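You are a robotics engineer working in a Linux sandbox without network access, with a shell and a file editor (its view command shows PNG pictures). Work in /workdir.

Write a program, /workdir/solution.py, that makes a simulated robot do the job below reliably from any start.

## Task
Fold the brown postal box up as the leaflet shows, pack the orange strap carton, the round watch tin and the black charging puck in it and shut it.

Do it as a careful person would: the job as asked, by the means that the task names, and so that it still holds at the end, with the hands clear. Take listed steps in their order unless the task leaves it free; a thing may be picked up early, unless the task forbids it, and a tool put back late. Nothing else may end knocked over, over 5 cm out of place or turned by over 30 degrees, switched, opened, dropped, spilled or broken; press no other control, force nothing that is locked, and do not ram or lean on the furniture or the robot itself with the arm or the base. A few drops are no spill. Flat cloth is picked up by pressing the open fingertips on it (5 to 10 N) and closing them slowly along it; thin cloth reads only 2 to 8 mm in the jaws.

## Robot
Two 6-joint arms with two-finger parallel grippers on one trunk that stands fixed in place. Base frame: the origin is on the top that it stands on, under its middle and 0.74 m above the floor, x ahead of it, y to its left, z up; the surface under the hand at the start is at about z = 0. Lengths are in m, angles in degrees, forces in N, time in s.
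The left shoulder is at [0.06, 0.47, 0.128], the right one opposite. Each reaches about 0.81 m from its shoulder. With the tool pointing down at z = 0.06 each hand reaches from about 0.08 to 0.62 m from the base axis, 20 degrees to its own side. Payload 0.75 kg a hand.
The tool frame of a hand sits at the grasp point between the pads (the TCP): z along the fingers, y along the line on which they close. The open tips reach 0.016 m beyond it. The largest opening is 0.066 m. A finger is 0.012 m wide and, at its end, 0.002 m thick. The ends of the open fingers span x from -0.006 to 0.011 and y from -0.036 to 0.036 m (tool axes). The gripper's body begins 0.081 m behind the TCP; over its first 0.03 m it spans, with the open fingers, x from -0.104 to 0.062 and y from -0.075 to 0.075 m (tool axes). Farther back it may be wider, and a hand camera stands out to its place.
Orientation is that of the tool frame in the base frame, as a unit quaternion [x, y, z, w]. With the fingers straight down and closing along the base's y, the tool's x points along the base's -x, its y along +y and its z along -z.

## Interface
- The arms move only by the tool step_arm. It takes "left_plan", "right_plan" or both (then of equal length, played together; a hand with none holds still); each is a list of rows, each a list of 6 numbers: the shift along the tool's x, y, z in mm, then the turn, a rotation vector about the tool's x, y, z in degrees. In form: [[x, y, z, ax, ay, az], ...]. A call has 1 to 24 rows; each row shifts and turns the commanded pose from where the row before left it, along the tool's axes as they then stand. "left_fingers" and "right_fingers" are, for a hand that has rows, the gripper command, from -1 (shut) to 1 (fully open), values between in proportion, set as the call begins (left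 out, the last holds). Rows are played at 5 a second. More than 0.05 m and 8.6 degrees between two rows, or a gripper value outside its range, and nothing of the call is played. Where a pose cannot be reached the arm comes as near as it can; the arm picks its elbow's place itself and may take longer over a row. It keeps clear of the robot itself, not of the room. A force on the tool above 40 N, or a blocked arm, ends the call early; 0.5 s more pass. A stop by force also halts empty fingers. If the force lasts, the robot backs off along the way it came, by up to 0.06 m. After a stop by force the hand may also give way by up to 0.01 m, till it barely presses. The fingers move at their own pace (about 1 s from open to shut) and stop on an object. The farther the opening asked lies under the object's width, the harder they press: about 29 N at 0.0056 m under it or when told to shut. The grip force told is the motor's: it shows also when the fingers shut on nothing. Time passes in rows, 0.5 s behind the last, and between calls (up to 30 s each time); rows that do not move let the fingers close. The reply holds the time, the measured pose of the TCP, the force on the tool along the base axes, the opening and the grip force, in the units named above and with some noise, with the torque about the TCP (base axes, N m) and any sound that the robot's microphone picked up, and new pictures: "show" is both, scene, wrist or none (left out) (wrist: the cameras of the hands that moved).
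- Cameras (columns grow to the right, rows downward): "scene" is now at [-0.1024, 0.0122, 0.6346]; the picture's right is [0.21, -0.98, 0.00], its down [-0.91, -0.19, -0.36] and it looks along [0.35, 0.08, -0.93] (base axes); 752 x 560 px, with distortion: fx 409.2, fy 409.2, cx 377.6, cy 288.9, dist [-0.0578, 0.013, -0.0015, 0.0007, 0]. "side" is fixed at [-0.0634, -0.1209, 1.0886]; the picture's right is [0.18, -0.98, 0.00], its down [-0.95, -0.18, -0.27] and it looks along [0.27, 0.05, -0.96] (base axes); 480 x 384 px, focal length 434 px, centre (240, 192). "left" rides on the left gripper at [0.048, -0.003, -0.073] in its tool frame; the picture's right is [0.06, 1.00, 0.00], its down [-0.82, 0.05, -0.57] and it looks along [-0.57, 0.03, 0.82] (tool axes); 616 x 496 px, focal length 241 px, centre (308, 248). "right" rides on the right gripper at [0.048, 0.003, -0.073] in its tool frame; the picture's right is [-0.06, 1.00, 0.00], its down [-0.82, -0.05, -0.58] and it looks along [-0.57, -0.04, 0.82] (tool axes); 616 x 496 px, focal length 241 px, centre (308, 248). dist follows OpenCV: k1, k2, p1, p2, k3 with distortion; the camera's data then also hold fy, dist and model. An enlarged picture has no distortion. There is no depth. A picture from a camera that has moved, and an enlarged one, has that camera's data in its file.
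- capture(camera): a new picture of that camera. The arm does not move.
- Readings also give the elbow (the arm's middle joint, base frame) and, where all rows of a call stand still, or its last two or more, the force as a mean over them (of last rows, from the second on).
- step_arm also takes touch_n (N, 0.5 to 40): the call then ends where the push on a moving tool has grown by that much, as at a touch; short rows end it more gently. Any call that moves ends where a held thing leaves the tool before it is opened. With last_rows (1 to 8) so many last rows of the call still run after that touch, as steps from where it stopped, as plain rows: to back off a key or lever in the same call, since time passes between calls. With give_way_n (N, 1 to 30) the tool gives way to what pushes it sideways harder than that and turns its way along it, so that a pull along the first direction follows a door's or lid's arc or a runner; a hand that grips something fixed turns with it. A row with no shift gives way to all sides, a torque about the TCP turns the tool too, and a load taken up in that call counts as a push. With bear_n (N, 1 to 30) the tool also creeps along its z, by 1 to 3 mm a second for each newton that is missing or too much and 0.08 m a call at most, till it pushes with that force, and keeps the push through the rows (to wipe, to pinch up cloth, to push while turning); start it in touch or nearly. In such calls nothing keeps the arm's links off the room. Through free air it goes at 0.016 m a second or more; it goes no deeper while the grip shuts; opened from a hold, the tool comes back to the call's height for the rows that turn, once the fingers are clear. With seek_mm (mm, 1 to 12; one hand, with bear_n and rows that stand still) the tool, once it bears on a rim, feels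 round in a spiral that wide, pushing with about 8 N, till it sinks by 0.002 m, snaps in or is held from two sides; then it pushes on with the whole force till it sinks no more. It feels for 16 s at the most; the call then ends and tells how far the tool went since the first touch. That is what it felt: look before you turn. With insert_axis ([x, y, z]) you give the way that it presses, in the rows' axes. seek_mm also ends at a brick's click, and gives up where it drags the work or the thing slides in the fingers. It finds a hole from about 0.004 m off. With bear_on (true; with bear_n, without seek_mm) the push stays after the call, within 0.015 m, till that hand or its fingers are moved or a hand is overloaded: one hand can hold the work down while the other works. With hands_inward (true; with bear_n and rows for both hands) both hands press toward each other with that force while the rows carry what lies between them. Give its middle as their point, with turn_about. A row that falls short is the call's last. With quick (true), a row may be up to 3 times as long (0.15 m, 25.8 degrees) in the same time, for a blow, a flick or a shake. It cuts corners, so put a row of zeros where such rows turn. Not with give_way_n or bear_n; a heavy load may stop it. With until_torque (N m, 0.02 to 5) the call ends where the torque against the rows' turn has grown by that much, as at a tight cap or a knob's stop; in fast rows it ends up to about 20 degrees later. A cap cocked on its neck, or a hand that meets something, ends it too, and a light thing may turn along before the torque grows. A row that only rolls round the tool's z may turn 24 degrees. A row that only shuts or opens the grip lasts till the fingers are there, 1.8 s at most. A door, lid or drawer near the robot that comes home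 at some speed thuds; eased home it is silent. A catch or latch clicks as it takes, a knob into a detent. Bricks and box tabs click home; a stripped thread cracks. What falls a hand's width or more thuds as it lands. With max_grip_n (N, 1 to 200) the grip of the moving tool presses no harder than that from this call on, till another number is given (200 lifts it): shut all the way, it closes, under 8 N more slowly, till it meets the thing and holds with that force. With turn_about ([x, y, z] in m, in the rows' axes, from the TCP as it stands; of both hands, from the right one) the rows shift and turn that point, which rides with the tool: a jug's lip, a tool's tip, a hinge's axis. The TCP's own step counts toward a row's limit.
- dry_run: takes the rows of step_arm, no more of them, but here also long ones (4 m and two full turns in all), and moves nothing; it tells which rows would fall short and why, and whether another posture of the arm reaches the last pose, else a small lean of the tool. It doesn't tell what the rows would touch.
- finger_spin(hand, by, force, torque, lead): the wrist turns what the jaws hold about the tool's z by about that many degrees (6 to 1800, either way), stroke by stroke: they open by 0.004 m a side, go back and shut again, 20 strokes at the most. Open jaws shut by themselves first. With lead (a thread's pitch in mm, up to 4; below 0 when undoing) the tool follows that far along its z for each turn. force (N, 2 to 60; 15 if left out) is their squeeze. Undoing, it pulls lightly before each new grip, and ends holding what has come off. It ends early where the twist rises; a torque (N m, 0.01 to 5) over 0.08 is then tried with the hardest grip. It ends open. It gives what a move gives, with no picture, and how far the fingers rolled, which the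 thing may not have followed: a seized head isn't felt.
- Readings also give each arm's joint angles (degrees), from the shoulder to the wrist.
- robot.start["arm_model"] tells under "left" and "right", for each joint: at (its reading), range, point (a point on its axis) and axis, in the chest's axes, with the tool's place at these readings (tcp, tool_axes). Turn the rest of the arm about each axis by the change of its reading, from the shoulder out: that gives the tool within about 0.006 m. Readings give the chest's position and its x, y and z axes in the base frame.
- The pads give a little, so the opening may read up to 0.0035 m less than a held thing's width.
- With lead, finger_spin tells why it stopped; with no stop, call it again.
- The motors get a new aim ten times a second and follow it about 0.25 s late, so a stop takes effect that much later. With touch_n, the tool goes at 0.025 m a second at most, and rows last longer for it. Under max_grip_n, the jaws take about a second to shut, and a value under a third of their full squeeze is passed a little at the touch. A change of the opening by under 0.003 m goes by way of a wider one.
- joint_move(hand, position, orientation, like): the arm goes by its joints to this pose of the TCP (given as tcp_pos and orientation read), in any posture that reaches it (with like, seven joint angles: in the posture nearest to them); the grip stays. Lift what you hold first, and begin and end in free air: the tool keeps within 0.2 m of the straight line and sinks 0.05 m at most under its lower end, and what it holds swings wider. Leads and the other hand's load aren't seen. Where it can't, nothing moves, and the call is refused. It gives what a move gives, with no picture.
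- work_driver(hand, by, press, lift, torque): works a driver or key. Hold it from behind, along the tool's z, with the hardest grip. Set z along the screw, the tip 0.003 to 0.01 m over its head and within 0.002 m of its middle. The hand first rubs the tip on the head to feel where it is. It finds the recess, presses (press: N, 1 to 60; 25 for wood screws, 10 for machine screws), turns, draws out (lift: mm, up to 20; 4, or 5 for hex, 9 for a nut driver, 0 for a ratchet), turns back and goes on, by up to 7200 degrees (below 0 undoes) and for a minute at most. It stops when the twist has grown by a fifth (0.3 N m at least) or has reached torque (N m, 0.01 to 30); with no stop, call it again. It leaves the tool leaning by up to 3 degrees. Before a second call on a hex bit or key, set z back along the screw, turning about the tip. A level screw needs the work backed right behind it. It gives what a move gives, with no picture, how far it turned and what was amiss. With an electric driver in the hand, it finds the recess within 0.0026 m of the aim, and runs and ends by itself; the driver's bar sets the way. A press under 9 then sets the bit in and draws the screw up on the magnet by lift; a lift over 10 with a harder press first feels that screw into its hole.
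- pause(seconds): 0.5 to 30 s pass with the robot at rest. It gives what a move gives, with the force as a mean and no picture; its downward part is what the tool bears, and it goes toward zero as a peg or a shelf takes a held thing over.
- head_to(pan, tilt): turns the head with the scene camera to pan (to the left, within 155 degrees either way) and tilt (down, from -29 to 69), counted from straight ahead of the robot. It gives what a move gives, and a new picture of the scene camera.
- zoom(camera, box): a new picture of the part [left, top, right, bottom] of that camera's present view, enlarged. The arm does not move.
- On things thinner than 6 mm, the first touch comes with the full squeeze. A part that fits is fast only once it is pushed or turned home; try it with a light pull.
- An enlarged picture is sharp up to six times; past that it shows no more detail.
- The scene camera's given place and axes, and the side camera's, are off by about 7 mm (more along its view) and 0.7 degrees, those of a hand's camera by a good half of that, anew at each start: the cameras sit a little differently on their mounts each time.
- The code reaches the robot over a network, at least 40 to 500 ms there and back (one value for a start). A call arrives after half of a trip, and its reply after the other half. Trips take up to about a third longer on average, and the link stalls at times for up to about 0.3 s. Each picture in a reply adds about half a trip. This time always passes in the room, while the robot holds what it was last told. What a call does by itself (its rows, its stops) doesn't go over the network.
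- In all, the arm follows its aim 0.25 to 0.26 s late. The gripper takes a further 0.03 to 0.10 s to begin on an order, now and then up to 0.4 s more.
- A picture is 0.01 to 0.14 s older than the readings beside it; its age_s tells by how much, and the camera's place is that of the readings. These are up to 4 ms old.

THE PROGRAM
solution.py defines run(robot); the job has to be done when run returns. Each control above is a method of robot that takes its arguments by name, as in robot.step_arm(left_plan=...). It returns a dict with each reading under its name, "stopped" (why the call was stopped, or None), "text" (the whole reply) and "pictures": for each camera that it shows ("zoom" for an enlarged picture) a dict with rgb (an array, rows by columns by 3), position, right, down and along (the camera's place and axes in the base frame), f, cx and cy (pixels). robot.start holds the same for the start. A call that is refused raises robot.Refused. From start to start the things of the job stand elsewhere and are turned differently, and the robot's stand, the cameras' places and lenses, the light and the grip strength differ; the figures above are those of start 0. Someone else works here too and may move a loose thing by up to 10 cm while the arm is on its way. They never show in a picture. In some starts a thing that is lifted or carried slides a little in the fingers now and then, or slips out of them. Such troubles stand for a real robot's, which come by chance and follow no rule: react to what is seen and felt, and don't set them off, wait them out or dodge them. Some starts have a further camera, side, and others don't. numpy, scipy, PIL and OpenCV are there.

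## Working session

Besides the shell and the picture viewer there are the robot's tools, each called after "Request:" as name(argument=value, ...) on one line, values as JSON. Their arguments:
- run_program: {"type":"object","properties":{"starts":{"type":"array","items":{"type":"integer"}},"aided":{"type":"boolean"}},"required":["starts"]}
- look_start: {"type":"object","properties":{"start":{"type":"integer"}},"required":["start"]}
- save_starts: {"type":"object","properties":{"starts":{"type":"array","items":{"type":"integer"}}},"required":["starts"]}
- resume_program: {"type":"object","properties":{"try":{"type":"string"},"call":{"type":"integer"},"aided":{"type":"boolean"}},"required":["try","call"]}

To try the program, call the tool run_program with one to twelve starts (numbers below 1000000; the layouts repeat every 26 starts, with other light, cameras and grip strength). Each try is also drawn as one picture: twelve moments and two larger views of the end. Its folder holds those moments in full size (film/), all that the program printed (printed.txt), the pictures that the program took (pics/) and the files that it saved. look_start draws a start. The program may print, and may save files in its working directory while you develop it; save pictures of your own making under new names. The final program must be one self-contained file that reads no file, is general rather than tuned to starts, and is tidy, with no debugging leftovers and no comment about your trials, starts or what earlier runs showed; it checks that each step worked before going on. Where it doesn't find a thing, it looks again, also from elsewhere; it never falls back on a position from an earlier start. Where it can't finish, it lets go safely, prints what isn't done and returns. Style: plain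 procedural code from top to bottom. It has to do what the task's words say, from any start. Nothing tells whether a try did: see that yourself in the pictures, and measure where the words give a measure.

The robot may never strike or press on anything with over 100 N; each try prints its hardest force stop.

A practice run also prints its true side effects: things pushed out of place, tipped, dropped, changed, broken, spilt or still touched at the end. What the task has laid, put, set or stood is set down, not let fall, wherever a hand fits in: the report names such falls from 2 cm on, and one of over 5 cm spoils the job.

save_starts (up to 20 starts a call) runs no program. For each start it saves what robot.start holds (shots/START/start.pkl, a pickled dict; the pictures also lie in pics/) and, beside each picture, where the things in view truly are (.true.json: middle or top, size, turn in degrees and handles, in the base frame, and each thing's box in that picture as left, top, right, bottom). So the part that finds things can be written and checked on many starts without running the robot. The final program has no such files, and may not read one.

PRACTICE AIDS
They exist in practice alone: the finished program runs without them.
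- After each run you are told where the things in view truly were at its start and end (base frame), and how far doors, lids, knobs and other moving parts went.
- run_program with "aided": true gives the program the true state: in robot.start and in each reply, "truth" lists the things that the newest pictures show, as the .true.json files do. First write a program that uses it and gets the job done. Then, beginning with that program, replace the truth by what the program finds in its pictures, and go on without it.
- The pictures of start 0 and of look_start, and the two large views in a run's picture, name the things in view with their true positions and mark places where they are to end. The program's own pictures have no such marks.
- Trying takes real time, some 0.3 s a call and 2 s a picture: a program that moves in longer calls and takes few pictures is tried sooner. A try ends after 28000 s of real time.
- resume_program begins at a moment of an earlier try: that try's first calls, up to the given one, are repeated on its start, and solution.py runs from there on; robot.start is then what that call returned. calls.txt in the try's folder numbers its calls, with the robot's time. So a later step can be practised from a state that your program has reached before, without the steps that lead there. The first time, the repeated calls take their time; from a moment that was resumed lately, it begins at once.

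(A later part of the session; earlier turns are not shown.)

```bash
cd /workdir; wc -l src/*; cat exp.py; cat build.py; ls runs | tail -15
```

```text
  311 src/10_core.py
  229 src/20_calib.py
  185 src/30_box.py
  389 src/40_fold.py
  215 src/50_pack.py
   48 src/60_shut.py
  131 src/70_run.py
 1508 total
def main(robot):
    DEV.wing=[(158,26),(157,34),(163,34)][int(robot.start['pictures']['scene']['rgb'].sum())%3]; print('wing',DEV.wing)
    steps(robot)
"""build.py exp.py [state.pkl]  -> solution.py (dev);  build.py final -> clean"""
import sys,glob,base64,zlib,pickle
src=''.join(open(f).read() for f in sorted(glob.glob('src/*.py')))
if sys.argv[1]=='final': out=src.rstrip()+'\n'
else:
    st={}
    import re,os
    for f in sys.argv[2:]:
        raw=open(f,'rb').read(); n=pickle.loads(raw)[0]
        t=float(re.search(r'call %d t (\S+)'%n,''.join(l for l in open(os.path.dirname(f)+'/log.txt') if l.startswith('== mark')))[1])
        st[t]=base64.b64encode(zlib.compress(raw)).decode(); print(f,'resume call',n,t)
    out=src+open('dev/hooks.py').read()+f'\nSTATE={st!r}\n'+open(sys.argv[1]).read()+'\ndef run(robot): dev_run(robot,main)\n'
compile(out,'s','exec'); open('solution.py','w').write(out)
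058_start37
059_start37
060_start37
061_start28
061_start29
061_start36
061_start38
061_start43
061_start44
061_start46
061_start47
061_start48
061_start49
061_start50
061_start51
```

```bash
cd /workdir; cat src/10_core.py src/70_run.py dev/hooks.py
```

```text
"""Fold a postal box with two arms, pack three goods in it and shut it.

Lengths are in mm and angles in degrees. The box frame has its origin under the middle of the
floor panel, X across the box, Y from the double front wall to the lid's hinge, and Z up.
"""
from functools import lru_cache
from itertools import product
from types import SimpleNamespace

import cv2
import numpy as np
from scipy.ndimage import gaussian_filter, map_coordinates
from scipy.optimize import least_squares
from scipy.spatial.transform import Rotation

HANDS = ('left', 'right')
X, Y, Z = np.eye(3)
W = SimpleNamespace()  # the robot, its last reply, and what is known of the arms and the box


class Failed(Exception):
    """A step of the job could not be done."""


class Stopped(Failed):
    """The robot ended a move early."""


# ---------------------------------------------------------------- geometry

def unit(v):
    return np.asarray(v, float) / np.linalg.norm(v)


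def cos_sin(angle):
    return np.cos(np.radians(angle)), np.sin(np.radians(angle))


def Rx(angle):
    c, s = cos_sin(angle)
    return np.array([[1, 0, 0], [0, c, -s], [0, s, c]])


def Ry(angle):
    c, s = cos_sin(angle)
    return np.array([[c, 0, s], [0, 1, 0], [-s, 0, c]])


def Rz(angle):
    c, s = cos_sin(angle)
    return np.array([[c, -s, 0], [s, c, 0], [0, 0, 1]])


def rotvec(R):
    return np.degrees(Rotation.from_matrix(R).as_rotvec())


def turn(vector):
    return cv2.Rodrigues(np.radians(np.asarray(vector, float)))[0]


def pose(p, R=np.eye(3)):
    T = np.eye(4)
    T[:3, :3], T[:3, 3] = R, p
    return T


def inv(T):
    return pose(-T[:3, :3].T @ T[:3, 3], T[:3, :3].T)


def apply(T, p):
    return np.asarray(p, float) @ T[:3, :3].T + T[:3, 3]


def twist(x):
    return pose(x[:3], turn(x[3:6]))


def flat_pose(x, y, yaw):
    return pose([x, y, 0], Rz(yaw))


def yaw_of(T):
    return np.degrees(np.arctan2(T[1, 0], T[0, 0]))


def wrap(angle):
    return (angle + 180) % 360 - 180


# ---------------------------------------------------------------- the arms' model

UPPER_ARM, ELBOW_OFFSET, FOREARM, HAND = 300, 59.55, 300, 199.7
STIFFNESS = np.array([100, 260, 222, 40, 90, 20.])   # N m per radian
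SAG = np.array([0, .16, .17, .5, .4, 0])             # degrees per N m of weight
FRICTION = np.array([.28, .1, .44, .18, .14, .3])    # degrees that a moving joint trails by
LOAD_FRICTION = np.array([0, .095, 0, 0, 0, 0])      # more of that per N m of weight
WRIST_RANGE = (-104.5, 125.5)                        # of the fifth joint
TIP = np.array([3.5, 0, 16])                         # middle of the fingers' ends, tool frame
CORNER = np.array([8.7, 0, 16])                      # their corner on the camera's side
OPEN = 66


def chain(hand, q):
    """The tool's pose, and a point on each joint's axis and its direction."""
    shoulder = W.shoulder[hand]
    R1 = Rz(q[0])
    R2 = R1 @ Ry(q[1])
    R3 = R2 @ Ry(q[2])
    R4 = R3 @ Rz(q[3])
    R5 = R4 @ Ry(q[4])
    R6 = R5 @ Rz(q[5])
    elbow = shoulder + R2 @ [ELBOW_OFFSET, 0, UPPER_ARM]
    wrist = elbow + R3[:, 2] * FOREARM
    points = np.array([shoulder, shoulder, elbow, wrist, wrist, wrist])
    axes = np.array([R1[:, 2], R1[:, 1], R1[:, 1], R3[:, 2], R4[:, 1], R5[:, 2]])
    return pose(wrist + R6[:, 2] * HAND, R6), points, axes


def forward(hand, q):
    return chain(hand, q)[0]


def inverse(hand, T, near):
    """The joint angles for a pose of the tool, in the posture nearest to the given angles."""
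    w = T[:3, 3] - T[:3, 2] * HAND - W.shoulder[hand]
    upper, bend = np.hypot(UPPER_ARM, ELBOW_OFFSET), np.arctan2(ELBOW_OFFSET, UPPER_ARM)
    elbow = np.arccos(np.clip((w @ w - upper ** 2 - FOREARM ** 2) / (2 * upper * FOREARM), -1, 1))
    lift = np.arctan2(np.hypot(*w[:2]), w[2]) - np.arctan2(FOREARM * np.sin(elbow), upper + FOREARM * np.cos(elbow))
    arm = np.degrees([np.arctan2(w[1], w[0]), lift - bend, elbow + bend])
    M = (Rz(arm[0]) @ Ry(arm[1] + arm[2])).T @ T[:3, :3]
    options = [np.r_[arm, np.degrees([np.arctan2(s * M[1, 2], s * M[0, 2]), s * np.arccos(np.clip(M[2, 2], -1, 1)),
                                      np.arctan2(s * M[2, 1], -s * M[2, 0])])] for s in (1, -1)]
    return min(options, key=lambda q: abs(q - near).sum())


def weight_torques(T, points, axes):
    masses = [(1, points[1] + .7 * (points[2] - points[1]), .79), (2, points[2] + .35 * (points[3] - points[2]), .32),
              (3, points[2] + .84 * (points[3] - points[2]), .41), (4, apply(T, [0, 0, -153]), .12),
              (5, apply(T, [-12, 0, -95]), .6)]
    torques = np.zeros(6)
    for joint, centre, mass in masses:
        torques[:joint + 1] -= np.cross(axes[:joint + 1], centre - points[:joint + 1])[:, 2] * 9.81 * mass / 1000
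    return torques


def read_pose(reply, hand):
    return pose(np.array(reply[hand + '_tcp_pos']) * 1000, Rotation.from_quat(reply[hand + '_orientation']).as_matrix())


def read_joints(reply, hand):
    a, s = reply[hand + '_joint angles'], -1 if hand == 'left' else 1
    return inverse(hand, read_pose(reply, hand), np.array([s * a[0], a[1], a[3], s * a[4], a[5], s * a[6]]))


def true_pose(hand):
    """Where the tool is in the base frame, with the calibrated joint offsets."""
    return forward(hand, read_joints(W.reply, hand) + W.arm[hand].offset)


def opening(hand):
    return W.reply[hand + '_width'] * 1000


# ---------------------------------------------------------------- moving

def aim(azimuth, tilt, roll=0):
    """Fingers down, then tilted toward the azimuth; with no roll the hand's camera hangs underneath."""
    return Rz(azimuth) @ Ry(180 - tilt) @ Rz(roll)


def at(p, R, point=TIP, force=(0, 0, 0), frame=None):
    """A waypoint: the tool's point at p, pushing with the force; all in the box frame or the given one."""
    frame = W.box if frame is None else frame
    point = np.array(point, float)
    return SimpleNamespace(T=frame @ pose(np.array(p, float) - R @ point, R), point=point,
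                           force=frame[:3, :3] @ np.array(force, float))


def shifted(hand, shift):
    """The hand's present waypoint, shifted along the base's axes and without its push."""
    goal = W.arm[hand].goal
    return SimpleNamespace(T=pose(goal.T[:3, 3] + shift, goal.T[:3, :3]), point=goal.point, force=np.zeros(3))


def between(a, b, t):
    R = a.T[:3, :3] @ turn(t * rotvec(a.T[:3, :3].T @ b.T[:3, :3]))
    p = apply(a.T, b.point) * (1 - t) + apply(b.T, b.point) * t
    return SimpleNamespace(T=pose(p - R @ b.point, R), point=b.point, force=a.force * (1 - t) + b.force * t)


def next_row(hand, goal):
    """The row that takes the tool to the goal: the command leads by the joints' sag, friction and spring."""
    arm = W.arm[hand]
    q = inverse(hand, goal.T, arm.q + arm.offset) - arm.offset
    arm.way = np.clip(arm.way + (q - arm.q) / .1, -1, 1)
    arm.q, arm.goal = q, goal
    T, points, axes = chain(hand, q)
    weight = weight_torques(T, points, axes)
    push = np.cross(axes, apply(T, goal.point) - points) @ goal.force / 1000
    free = np.clip(1 + goal.force[2] / 15, 0, 1)
    lead = free * (arm.bias + (FRICTION + LOAD_FRICTION * abs(weight)) * arm.way) - SAG * weight + np.degrees(push / STIFFNESS)
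    aimed = q + lead
    aimed[4] = np.clip(aimed[4], *WRIST_RANGE)
    command = forward(hand, aimed)
    change = inv(arm.command) @ command
    arm.command = command
    row = np.r_[change[:3, 3], rotvec(change[:3, :3])]
    parts = int(max(np.linalg.norm(row[:3]) / 48, np.linalg.norm(row[3:]) / 8.4)) + 1
    return row, parts


def split_row(row, parts):
    step = turn(row[3:] / parts)
    return [[float(v) for v in np.r_[np.linalg.matrix_power(step.T, k) @ row[:3], row[3:]] / parts] for k in range(parts)]


def go(paths, speed=20, spin=6, grip=None, wait=0, **options):
    """Take each hand through its waypoints, all together, at most speed mm and spin degrees a row."""
    rows = {hand: [] for hand in paths}
    for i in range(max(map(len, paths.values()))):
        legs = {hand: (W.arm[hand].goal, path[min(i, len(path) - 1)]) for hand, path in paths.items()}
        count = int(np.ceil(max(max(np.linalg.norm(apply(a.T, b.point) - apply(b.T, b.point)) / speed,
                                    np.linalg.norm(rotvec(a.T[:3, :3].T @ b.T[:3, :3])) / spin,
                                    np.linalg.norm(a.force - b.force) / 3, 1) for a, b in legs.values())))
        ease = [count - .3] if i == max(map(len, paths.values())) - 1 and speed > 8 else []
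        for k in [*range(1, count), *ease, count]:
            steps = {hand: next_row(hand, between(a, b, k / count)) for hand, (a, b) in legs.items()}
            parts = max(parts for _, parts in steps.values())
            for hand, (row, _) in steps.items():
                rows[hand] += split_row(row, parts)
    play({hand: plan + [[0.] * 6] * wait for hand, plan in rows.items()}, grip, **options)


def play(rows, grip=None, exact=True, **options):
    fingers = {hand + '_fingers': float(2 * width / OPEN - 1) for hand, width in (grip or {}).items()}
    for i in range(0, max(map(len, rows.values())), 24):
        W.reply = W.robot.step_arm(**{hand + '_plan': plan[i:i + 24] for hand, plan in rows.items()}, **fingers, **options)
        W.clicks += (W.reply.get('heard') or '').count('click')
        if W.reply['stopped'] or exact and 'out of reach' in W.reply['text']:
            # a stop drops both hands' commands to where they are, and then the arms sink a little
            for hand in HANDS if W.reply['stopped'] else rows:
                q = read_joints(W.reply, hand)
                take_up(hand, forward(hand, q - .4 * SAG * weight_torques(*chain(hand, q))))
            raise Stopped('the arm was ' + (W.reply['stopped'] or 'out of reach'))


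def set_grip(hand, width):
    rows = 1 + int(abs(width - opening(hand)) / 15)
    play({hand: [[0.] * 6] * rows}, {hand: width})


def load(hand):
    return np.linalg.norm(W.reply[hand + '_wrist_force'])


def miss(hand):
    """How far the tool's point is from its waypoint, along the box's axes."""
    goal = W.arm[hand].goal
    return W.box[:3, :3].T @ (apply(true_pose(hand), goal.point) - apply(goal.T, goal.point))


def settle(*hands, within=1.):
    """In free air: nudge the joints until the tools are at their waypoints."""
    for _ in range(4):
        off = [hand for hand in hands if np.linalg.norm(miss(hand)) > within]
        if not off:
            return
        for hand in off:
            arm = W.arm[hand]
            short = arm.q - read_joints(W.reply, hand)
            way = np.where(abs(short) > .04, np.sign(short), arm.way)
            arm.bias = np.clip(arm.bias + short * np.where(way * arm.way > .99, .8, .3), -.6, .6)
            arm.way = way
        go({hand: [W.arm[hand].goal] for hand in off}, wait=1)


def take_up(hand, command):
    """Begin anew from a known command."""
    arm = W.arm[hand]
    arm.command, arm.q, arm.way = command, read_joints(W.reply, hand), np.zeros(6)
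    arm.goal = SimpleNamespace(T=true_pose(hand), point=TIP, force=np.zeros(3))


def resync(hand):
    """In free air: go to the waypoint by the joints, after which the commanded pose is known exactly."""
    arm = W.arm[hand]
    arm.command = forward(hand, arm.q)
    W.reply = W.robot.joint_move(hand=hand, position=(arm.command[:3, 3] / 1000).tolist(),
                                 orientation=Rotation.from_matrix(arm.command[:3, :3]).as_quat().tolist())
    arm.bias, arm.way = np.zeros(6), np.zeros(6)


def home(hand):
    side = 1 if hand == 'left' else -1
    return at([230, 400 * side, 230], aim(-45 * side, 0), frame=np.eye(4))


def wake(robot):
    """Read the arms' data, and take both hands up and out of the head camera's way."""
    W.robot, W.reply, W.arm, W.shoulder, W.clicks = robot, robot.start, {}, {}, 0
    for hand in HANDS:
        W.shoulder[hand] = (np.array(robot.start['arm_model'][hand]['point'][1]) + robot.start['chest position']) * 1000
        W.arm[hand] = SimpleNamespace(offset=np.zeros(6), bias=np.zeros(6), mount=None)
        take_up(hand, read_pose(robot.start, hand))
    back = {hand: min(0, 230 - W.arm[hand].goal.T[0, 3]) for hand in HANDS}
    go({hand: [shifted(hand, [back[hand], 0, 20]), home(hand)] for hand in HANDS}, speed=30)
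    for hand in HANDS:
        resync(hand)



# ---------------------------------------------------------------- the job, step by step

def bring(name, least, ranges, step, tries=3):
    """Repeat a step, which is told the attempt's number, until the head camera shows the panel at that angle."""
    for attempt in range(tries):
        if W.angle[name] >= least:
            return
        try:
            step(attempt)
        except Stopped as trouble:
            print('Letting go to try again:', trouble)
            let_go()
        look(ranges)
    if W.angle[name] < least:
        raise Failed(f'the panel {name} stays at {W.angle[name]:.0f} degrees')


def prepare():
    calibrate()
    W.side = 1 if W.box[1, 1] < 0 else -1
    W.front, W.back = HANDS[::W.side]
    W.angle = {name: 0 for name in HINGES}


def fold_sides():
    """The far wall first, with the blank close to the robot; then the near one, with the blank clear of the post."""
    for side, x, swing, along in (-W.side, 135, 0, 0), (W.side, 188, -3, -32 * W.side):
        name = 'side', side

        def step(attempt):
            slide_box(box_place(x, -82, swing), -145, 16 if attempt else 9)
            if W.angle[name] < 20:
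                pry_up(W.back, name, along, attempt)
            else:
                crease(W.back, name, 138, along)
        bring(name, 76, {name: (0, 95)}, step, 8)


def fold_ears(end, hand, holder, spot, tilt):
    names = [(end + ' ear', side) for side in (-W.side, W.side)]

    def step(_):
        hold(holder, spot, tilt)
        for name in names:
            if W.angle[name] < 76:
                twist_ear(hand, name, 148)
        rest(hand)
        lift_off(holder)
    for name in names:
        bring(name, 76, {name: (0, 98) for name in names}, step)


def fold_front_ears():
    fold_ears('front', W.front, W.back, (0, 130, THICK), 25)


def fold_front_wall():
    def lift_edge(attempt):
        slide_box(box_place(185, -86, -2), -20, 20)
        pry_up(W.back, 'inner', 0, attempt, most=42, inside=4.5)
    bring('inner', 29, {'inner': (0, 70)}, lift_edge, 6)
    bring('front', 30, {'front': (0, 70)}, lambda _: raise_front())


def fold_inner_wall():
    bring('top', 45, {'front': (0, 60), 'top': (0, 85)}, lambda _: curl_top())
    bring('front', 80, {'front': (0, 92)}, lambda _: roll_in())
    seat_tabs()


def fold_back_ears():
    fold_ears('back', W.back, W.front, (0, -68, 52), 42)


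def fold_back_wall():
    def lift_edge(attempt):
        carry_box(box_place(162, 14), 16 if attempt else 9)
        pry_up(W.back, 'flap', 0, attempt)
    bring('flap', 20, {'flap': (0, 70)}, lift_edge, 5)
    bring('back', 25, {'back': (0, 60), 'lid': (-5, 25), 'flap': (-5, 40)}, lambda _: raise_back())


def fold_wings_and_flap():
    names = [('wing', side) for side in (-W.side, W.side)]
    carry_box(box_place(153, 14), 9)
    for name in names:
        def step(attempt):
            hold(W.front, (-30 * W.side, 4, THICK), 23)
            twist_wing(name[1], DEV.wing[0] + 3 * attempt, DEV.wing[1])
            rest(W.back)
            lift_off(W.front)
        bring(name, 83, {name: (0, 95), 'back': (20, 50), 'flap': (-25, 20)}, step)
    bring('flap', 55, {'back': (10, 55), 'lid': (-5, 20), 'flap': (-10, 85)}, lambda _: twist_flap(120))


def shut_box():
    def step(_):
        carry_box(box_place(160, 14), 20)
        shut_lid()
    bring('lid', 80, {'back': (20, 90), 'lid': (0, 93)}, step)


STEPS = [('find the flat box', prepare), ('fold up the side walls', fold_sides), ('turn in the front ears', fold_front_ears),
         ('raise the front wall', fold_front_wall), ('roll in the inner wall', fold_inner_wall),
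         ('turn in the back ears', fold_back_ears), ('raise the back wall', fold_back_wall),
         ("fold the lid's wings and flap", fold_wings_and_flap), ('pack the goods', pack_goods), ('shut the lid', shut_box)]


def do(step):
    """After a stop that the step itself could not deal with, let go and take it up once more."""
    try:
        step()
    except Stopped as trouble:
        print('Letting go to try again:', trouble)
        let_go()
        step()


def run(robot):
    done = 0
    try:
        wake(robot)
        for _, step in STEPS:
            do(step)
            done += 1
        print('The box is folded, packed and shut.')
    except (Failed, robot.Refused) as trouble:
        print(f'Stopped, as {trouble}. Not done:', ', '.join(what for what, _ in STEPS[done:]))
        let_go()

# ======== dev hooks
import pickle, time, base64, zlib, traceback
np.set_printoptions(precision=1, suppress=True, linewidth=190)
DEV=SimpleNamespace(focus=((20,-100,30),65),hide='LR',head=True,fake=False,trace=False,n=0,pics=[],log=[],shots=[])
class Proxy:
    def __init__(s,r): s._r=r
    def __getattr__(s,k):
        v=getattr(s._r,k)
        if k in ('start','Refused'): return v
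        def f(**kw):
            DEV.n+=1; r=v(**kw)
            if k in ('step_arm','pause') and hasattr(W,'arm'): DEV.log.append(dict(n=DEV.n,r={a:b for a,b in r.items() if a not in ('pictures','truth')},arm={h:dict(cmd=a.command.copy(),q=a.q.copy(),way=a.way.copy(),bias=a.bias.copy(),offset=a.offset,goal=a.goal) for h,a in W.arm.items()}))
            if r.get('heard'): print('   HEARD',r['heard'],'call',DEV.n)
            if 'out of reach' in r.get('text',''): print('   REACH call',DEV.n,[l for l in r['text'].split('\n') if 'out of reach' in l][0][-110:],' < '.join('%s:%d'%(f.name,f.lineno) for f in traceback.extract_stack()[-4:-7:-1]))
            if r.get('stopped'): print('   STOP call',DEV.n,'t',r['time'],r['stopped'][:90],' < '.join('%s:%d'%(f.name,f.lineno) for f in traceback.extract_stack()[-4:-7:-1]))
            return r
        return f
SHORT={'left side':'L','right side':'R','left front ear':'Lf','right front ear':'Rf','left back ear':'Lb','right back ear':'Rb','front wall':'F','wall top':'T','inner wall':'I','back wall':'B','lid':'lid','lid flap':'flap','left lid wing':'Lw','right lid wing':'Rw'}
def truth(r,setB=False):
    if 'truth' not in r: return ''
    t={x['name']:x for x in r['truth']}; b=t.get('brown postal box'); s=''
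    if b:
        B=flat_pose(b['centre'][0]*1000,b['centre'][1]*1000,b['yaw'])
        if not hasattr(W,'gauge'): W.gauge=W.box@inv(B)
        B=W.gauge@B; D=inv(W.box)@B
        if setB: W.box=B
        s='dbox %.0f,%.0f,%.0f%s '%(D[0,3],D[1,3],yaw_of(D),' TILT %s z%s'%(b['tilt'],b['centre'][2]) if b['tilt'] else '')
    return s+' '.join('%s=%.0f'%(v,t['brown postal box '+k]['now']) for k,v in SHORT.items() if 'brown postal box '+k in t and abs(t['brown postal box '+k]['now'])>.9)
def keep(im,tag):
    im=im[:,:,::-1].copy(); cv2.putText(im,tag,(10,30),0,1,(0,0,255),2); DEV.pics.append(im)
def peek(tag='',c=(0,0,20),w=110,setB=False,show=True):
    if DEV.fake: return
    u,v=pixels(W.scene,apply(inv(W.head)@W.box,c)); w=w*W.scene['f']/400
    z=W.robot.zoom(camera='scene',box=[int(u-w),int(v-w*.75),int(u+w),int(v+w*.75)])
    print('   #',tag,truth(z,setB))
    DEV.shots.append(dict(tag=tag,p=z['pictures']['zoom'],cam=W.head,truth=z.get('truth'),box=W.box,reply={k:v for k,v in W.reply.items() if k!='pictures'},tools={h:true_pose(h) for h in HANDS}))
    if show: keep(z['pictures']['zoom']['rgb'],tag)
    return z
def tr(tag='',setB=False): peek(tag,setB=setB,show=False)
def hpeek(h,tag='',box=None):
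    if DEV.fake: return
    z=W.robot.zoom(camera=h,box=box) if box else W.robot.capture(camera=h)
    p=z['pictures']['zoom' if box else h]; print('   #',tag,truth(z)); keep(p['rgb'],tag)
    DEV.shots.append(dict(tag=tag,p=p,cam=true_pose(h)@W.arm[h].mount,truth=z.get('truth'),box=W.box,tools={h:true_pose(h) for h in HANDS},reply={k:v for k,v in W.reply.items() if k!='pictures'}))
def tell(h,tag=''):
    g=W.arm[h].goal; T=true_pose(h)
    print(tag,h[0],W.reply['time'],'want',apply(inv(W.box)@g.T,g.point),'miss',miss(h),W.box[:3,:3].T@rotvec(T[:3,:3]@g.T[:3,:3].T),'F',W.box[:3,:3].T@W.reply[h+'_wrist_force'],'w %.1f g %.1f'%(opening(h),W.reply[h+'_finger_force']))
NAMES={'left side':('side',-1),'right side':('side',1),'left front ear':('front ear',-1),'right front ear':('front ear',1),'left back ear':('back ear',-1),'right back ear':('back ear',1),'front wall':'front','wall top':'top','inner wall':'inner','back wall':'back','lid':'lid','lid flap':'flap','left lid wing':('wing',-1),'right lid wing':('wing',1)}
def angs(a): return ' '.join('%s=%.0f'%(SHORT[k],a[v]) for k,v in NAMES.items() if abs(a.get(v,0))>1.5)
def get_truth(show=None):
    """merged truth from a few zooms"""
    t={}; first=None
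    for c,w in (((0,50,20),250),((0,-100,20),60),((0,210,40),70),((0,60,20),70),((60,-80,20),35),((-60,-80,20),35),((0,-120,30),30)):
        u,v=pixels(W.scene,apply(inv(W.head)@W.box,c)); w=w*W.scene['f']/400
        z=W.robot.zoom(camera='scene',box=[int(max(0,u-w)),int(max(0,v-w*.75)),int(min(752,u+w)),int(min(560,v+w*.75))])
        first=first or z
        t.update({x['name']:x for x in z.get('truth',[])})
        if all('brown postal box '+k in t for k in NAMES) and 'brown postal box' in t: break
    a={v:t['brown postal box '+k]['now'] for k,v in NAMES.items() if 'brown postal box '+k in t}
    b=t.get('brown postal box'); B=None
    if b:
        B=flat_pose(b['centre'][0]*1000,b['centre'][1]*1000,b['yaw'])
        if not hasattr(W,'gauge'): W.gauge=W.box@inv(B)
        B=W.gauge@B
    return B,a,t,first
def tlook(tag='',show=True):
    if DEV.fake: return
    B,a,t,z=get_truth(); D=inv(W.box)@B
    DEV.shots.append(dict(tag=tag,p=z['pictures']['zoom'],cam=W.head,tbox=B,tang=dict(a),box=W.box,ang=dict(W.angle),tools={h:true_pose(h) for h in HANDS},truth=t))
    W.box=B; W.angle.update(a); b=t['brown postal box']
    print('LOOK',tag,W.reply['time'],'box %.0f,%.0f,%.0f moved %.0f,%.0f,%.0f'%(*B[:2,3],yaw_of(B)%360,*D[:2,3],yaw_of(D)),angs(a),'TILT %s'%b['tilt'] if b['tilt'] else '')
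    if show: keep(z['pictures']['zoom']['rgb'],tag)
real_look=look; real_track=track
def track(picture,camera,box,angles,ranges):
    r=real_track(picture,camera,box,angles,ranges); DEV.last=(picture,camera,box,dict(angles),ranges,r); return r
def note(*a):
    if not DEV.fake: print(*['%.1f'%x if isinstance(x,float) else x for x in a])
def look(ranges=None,show=False):
    if DEV.fake: return
    before=W.box
    try: real_look(ranges)
    finally:
        p,cam,b0,a0,rg,(b1,a1,share)=DEV.last; D=inv(before)@W.box; s=''; rec=dict(tag='t%d'%W.reply['time'],p=p,cam=cam,box=b0,ang=a0,ranges=rg,fit=(b1,a1,share))
        if DEV.aided:
            B,a,t,z=get_truth()
            if B is not None:
                E=inv(B)@W.box; rec.update(tbox=B,tang=dict(a))
                s='| err %.0f,%.0f,%.1f | true %s %s'%(*E[:2,3],yaw_of(E),' '.join('%s=%.0f'%(SHORT[k],a[v]) for k,v in NAMES.items() if v in a and (abs(a[v]-W.angle[v])>2.5 or v in (ranges or {}))),'TILT %s'%t['brown postal box']['tilt'] if t['brown postal box']['tilt'] else '')
        DEV.shots.append(rec)
        print('LOOK t%d'%W.reply['time'],'%.0f,%.0f,%.0f mv %.0f,%.0f,%.0f sh %.2f'%(*W.box[:2,3],yaw_of(W.box)%360,*D[:2,3],yaw_of(D),share),angs({k:W.angle[k] for k in ranges or {}}),s)
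        if show or share<.5: keep(p['rgb'],rec['tag'])
def trace(h,tag,show=False):
    if DEV.fake or not DEV.trace: return
    z=W.robot.capture(camera=h); c,w=DEV.focus
    u,v=pixels(W.scene,apply(inv(W.head)@W.box,c)); w=w*W.scene['f']/400
    y=W.robot.zoom(camera='scene',box=[int(u-w),int(v-w*.75),int(u+w),int(v+w*.75)])
    both={'truth':list({x['name']:x for x in z.get('truth',[])+y.get('truth',[])}.values())}
    print(' ',tag,'miss',miss(h),'w %.1f g %.0f'%(opening(h),W.reply[h+'_finger_force']),' '.join(x for x in truth(both).split() if x[0] not in DEV.hide))
    if show: keep((y['pictures']['zoom'] if DEV.head else z['pictures'][h])['rgb'],tag)
def sheet(name='sheet.jpg',cols=3,w=520):
    a=[cv2.resize(x,(w,w*3//4),interpolation=cv2.INTER_AREA) for x in DEV.pics]
    while len(a)%cols: a.append(a[0]*0)
    if a: cv2.imwrite(name,np.vstack([np.hstack(a[i:i+cols]) for i in range(0,len(a),cols)]))
def mark(name):
    if DEV.fake: return
    W.reply=W.robot.pause(seconds=.5)
    d={k:v for k,v in vars(W).items() if k not in ('robot','reply')}
    if 'scene' in d: d['scene']=dict(d['scene'],rgb=np.zeros_like(d['scene']['rgb']))
    pickle.dump((DEV.n,d),open(f'state_{name}.pkl','wb')); print('== mark',name,'call',DEV.n,'t',W.reply['time'])
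def dev_run(robot,main):
    import sys
    out=sys.stdout; sys.stdout=open('log.txt','w',buffering=1)
    try:
        robot=Proxy(robot); DEV.aided='truth' in robot.start
        if STATE:
            DEV.n,d=pickle.loads(zlib.decompress(base64.b64decode(STATE[min(STATE,key=lambda t:abs(t-robot.start['time']))]))); W.clicks=0; vars(W).update(d); W.robot=robot; W.reply=robot.start
        main(robot)
    except Exception as e:
        print('EXC',repr(e)[:250],' < '.join('%s:%d'%(f.name,f.lineno) for f in traceback.extract_tb(e.__traceback__)[:1:-1]))
        try: peek('end',w=170)
        except Exception: pass
    finally:
        sheet(); pickle.dump(DEV.shots,open('shots.pkl','wb')); pickle.dump(DEV.log,open('log.pkl','wb'))
        sys.stdout.close(); sys.stdout=out; print(open('log.txt').read().strip().split('\n')[-1][:300])

def dry(**k):
    if DEV.fake:
        for n,v in k.items(): W.angle[NAMES[{b:a for a,b in SHORT.items()}[n]]]=v
def st(h,name,tag):
    if DEV.fake or not DEV.trace: return 0
    z=W.robot.capture(camera=h); t={x['name']:x for x in z.get('truth',[])}; k='brown postal box '+{b:a for a,b in NAMES.items()}[name]
    a=t[k]['now'] if k in t else None
    F=W.box@HINGES[name]; T=inv(F)@true_pose(h); w=opening(h); p=sorted([apply(T,(3.5,s*w/2,16)) for s in (-1,1)],key=lambda p:p[0])
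    print('  ',tag,'a',a,'phi %.1f'%np.degrees(np.arctan2(-T[0,2],-T[2,2])),'Fz',W.reply[h+'_wrist_force'][2],'in',p[1],'out',p[0][::2],'w %.1f g %.1f'%(w,W.reply[h+'_finger_force']),' '.join(x for x in truth(z).split() if x[0] not in 'LR'))
    return a

def steps(robot,a=0,b=99):
    DEV.aided=getattr(DEV,'aided',False) or bool(STATE)
    if a==0: wake(robot)
    for i,(what,f) in enumerate(STEPS):
        if a<=i<b: do(f); mark('%d'%(i+1))

def _logged(f):
    def g(*a,**k):
        if not DEV.fake: print('>',f.__name__,*[x for x in a if not isinstance(x,(np.ndarray,dict))],'call',DEV.n)
        return f(*a,**k)
    return g
for _n in 'pry_up carry_box crease twist_ear raise_front curl_top roll_in seat_tabs raise_back twist_wing twist_flap shut_lid pack let_go'.split(): globals()[_n]=_logged(globals()[_n])
```

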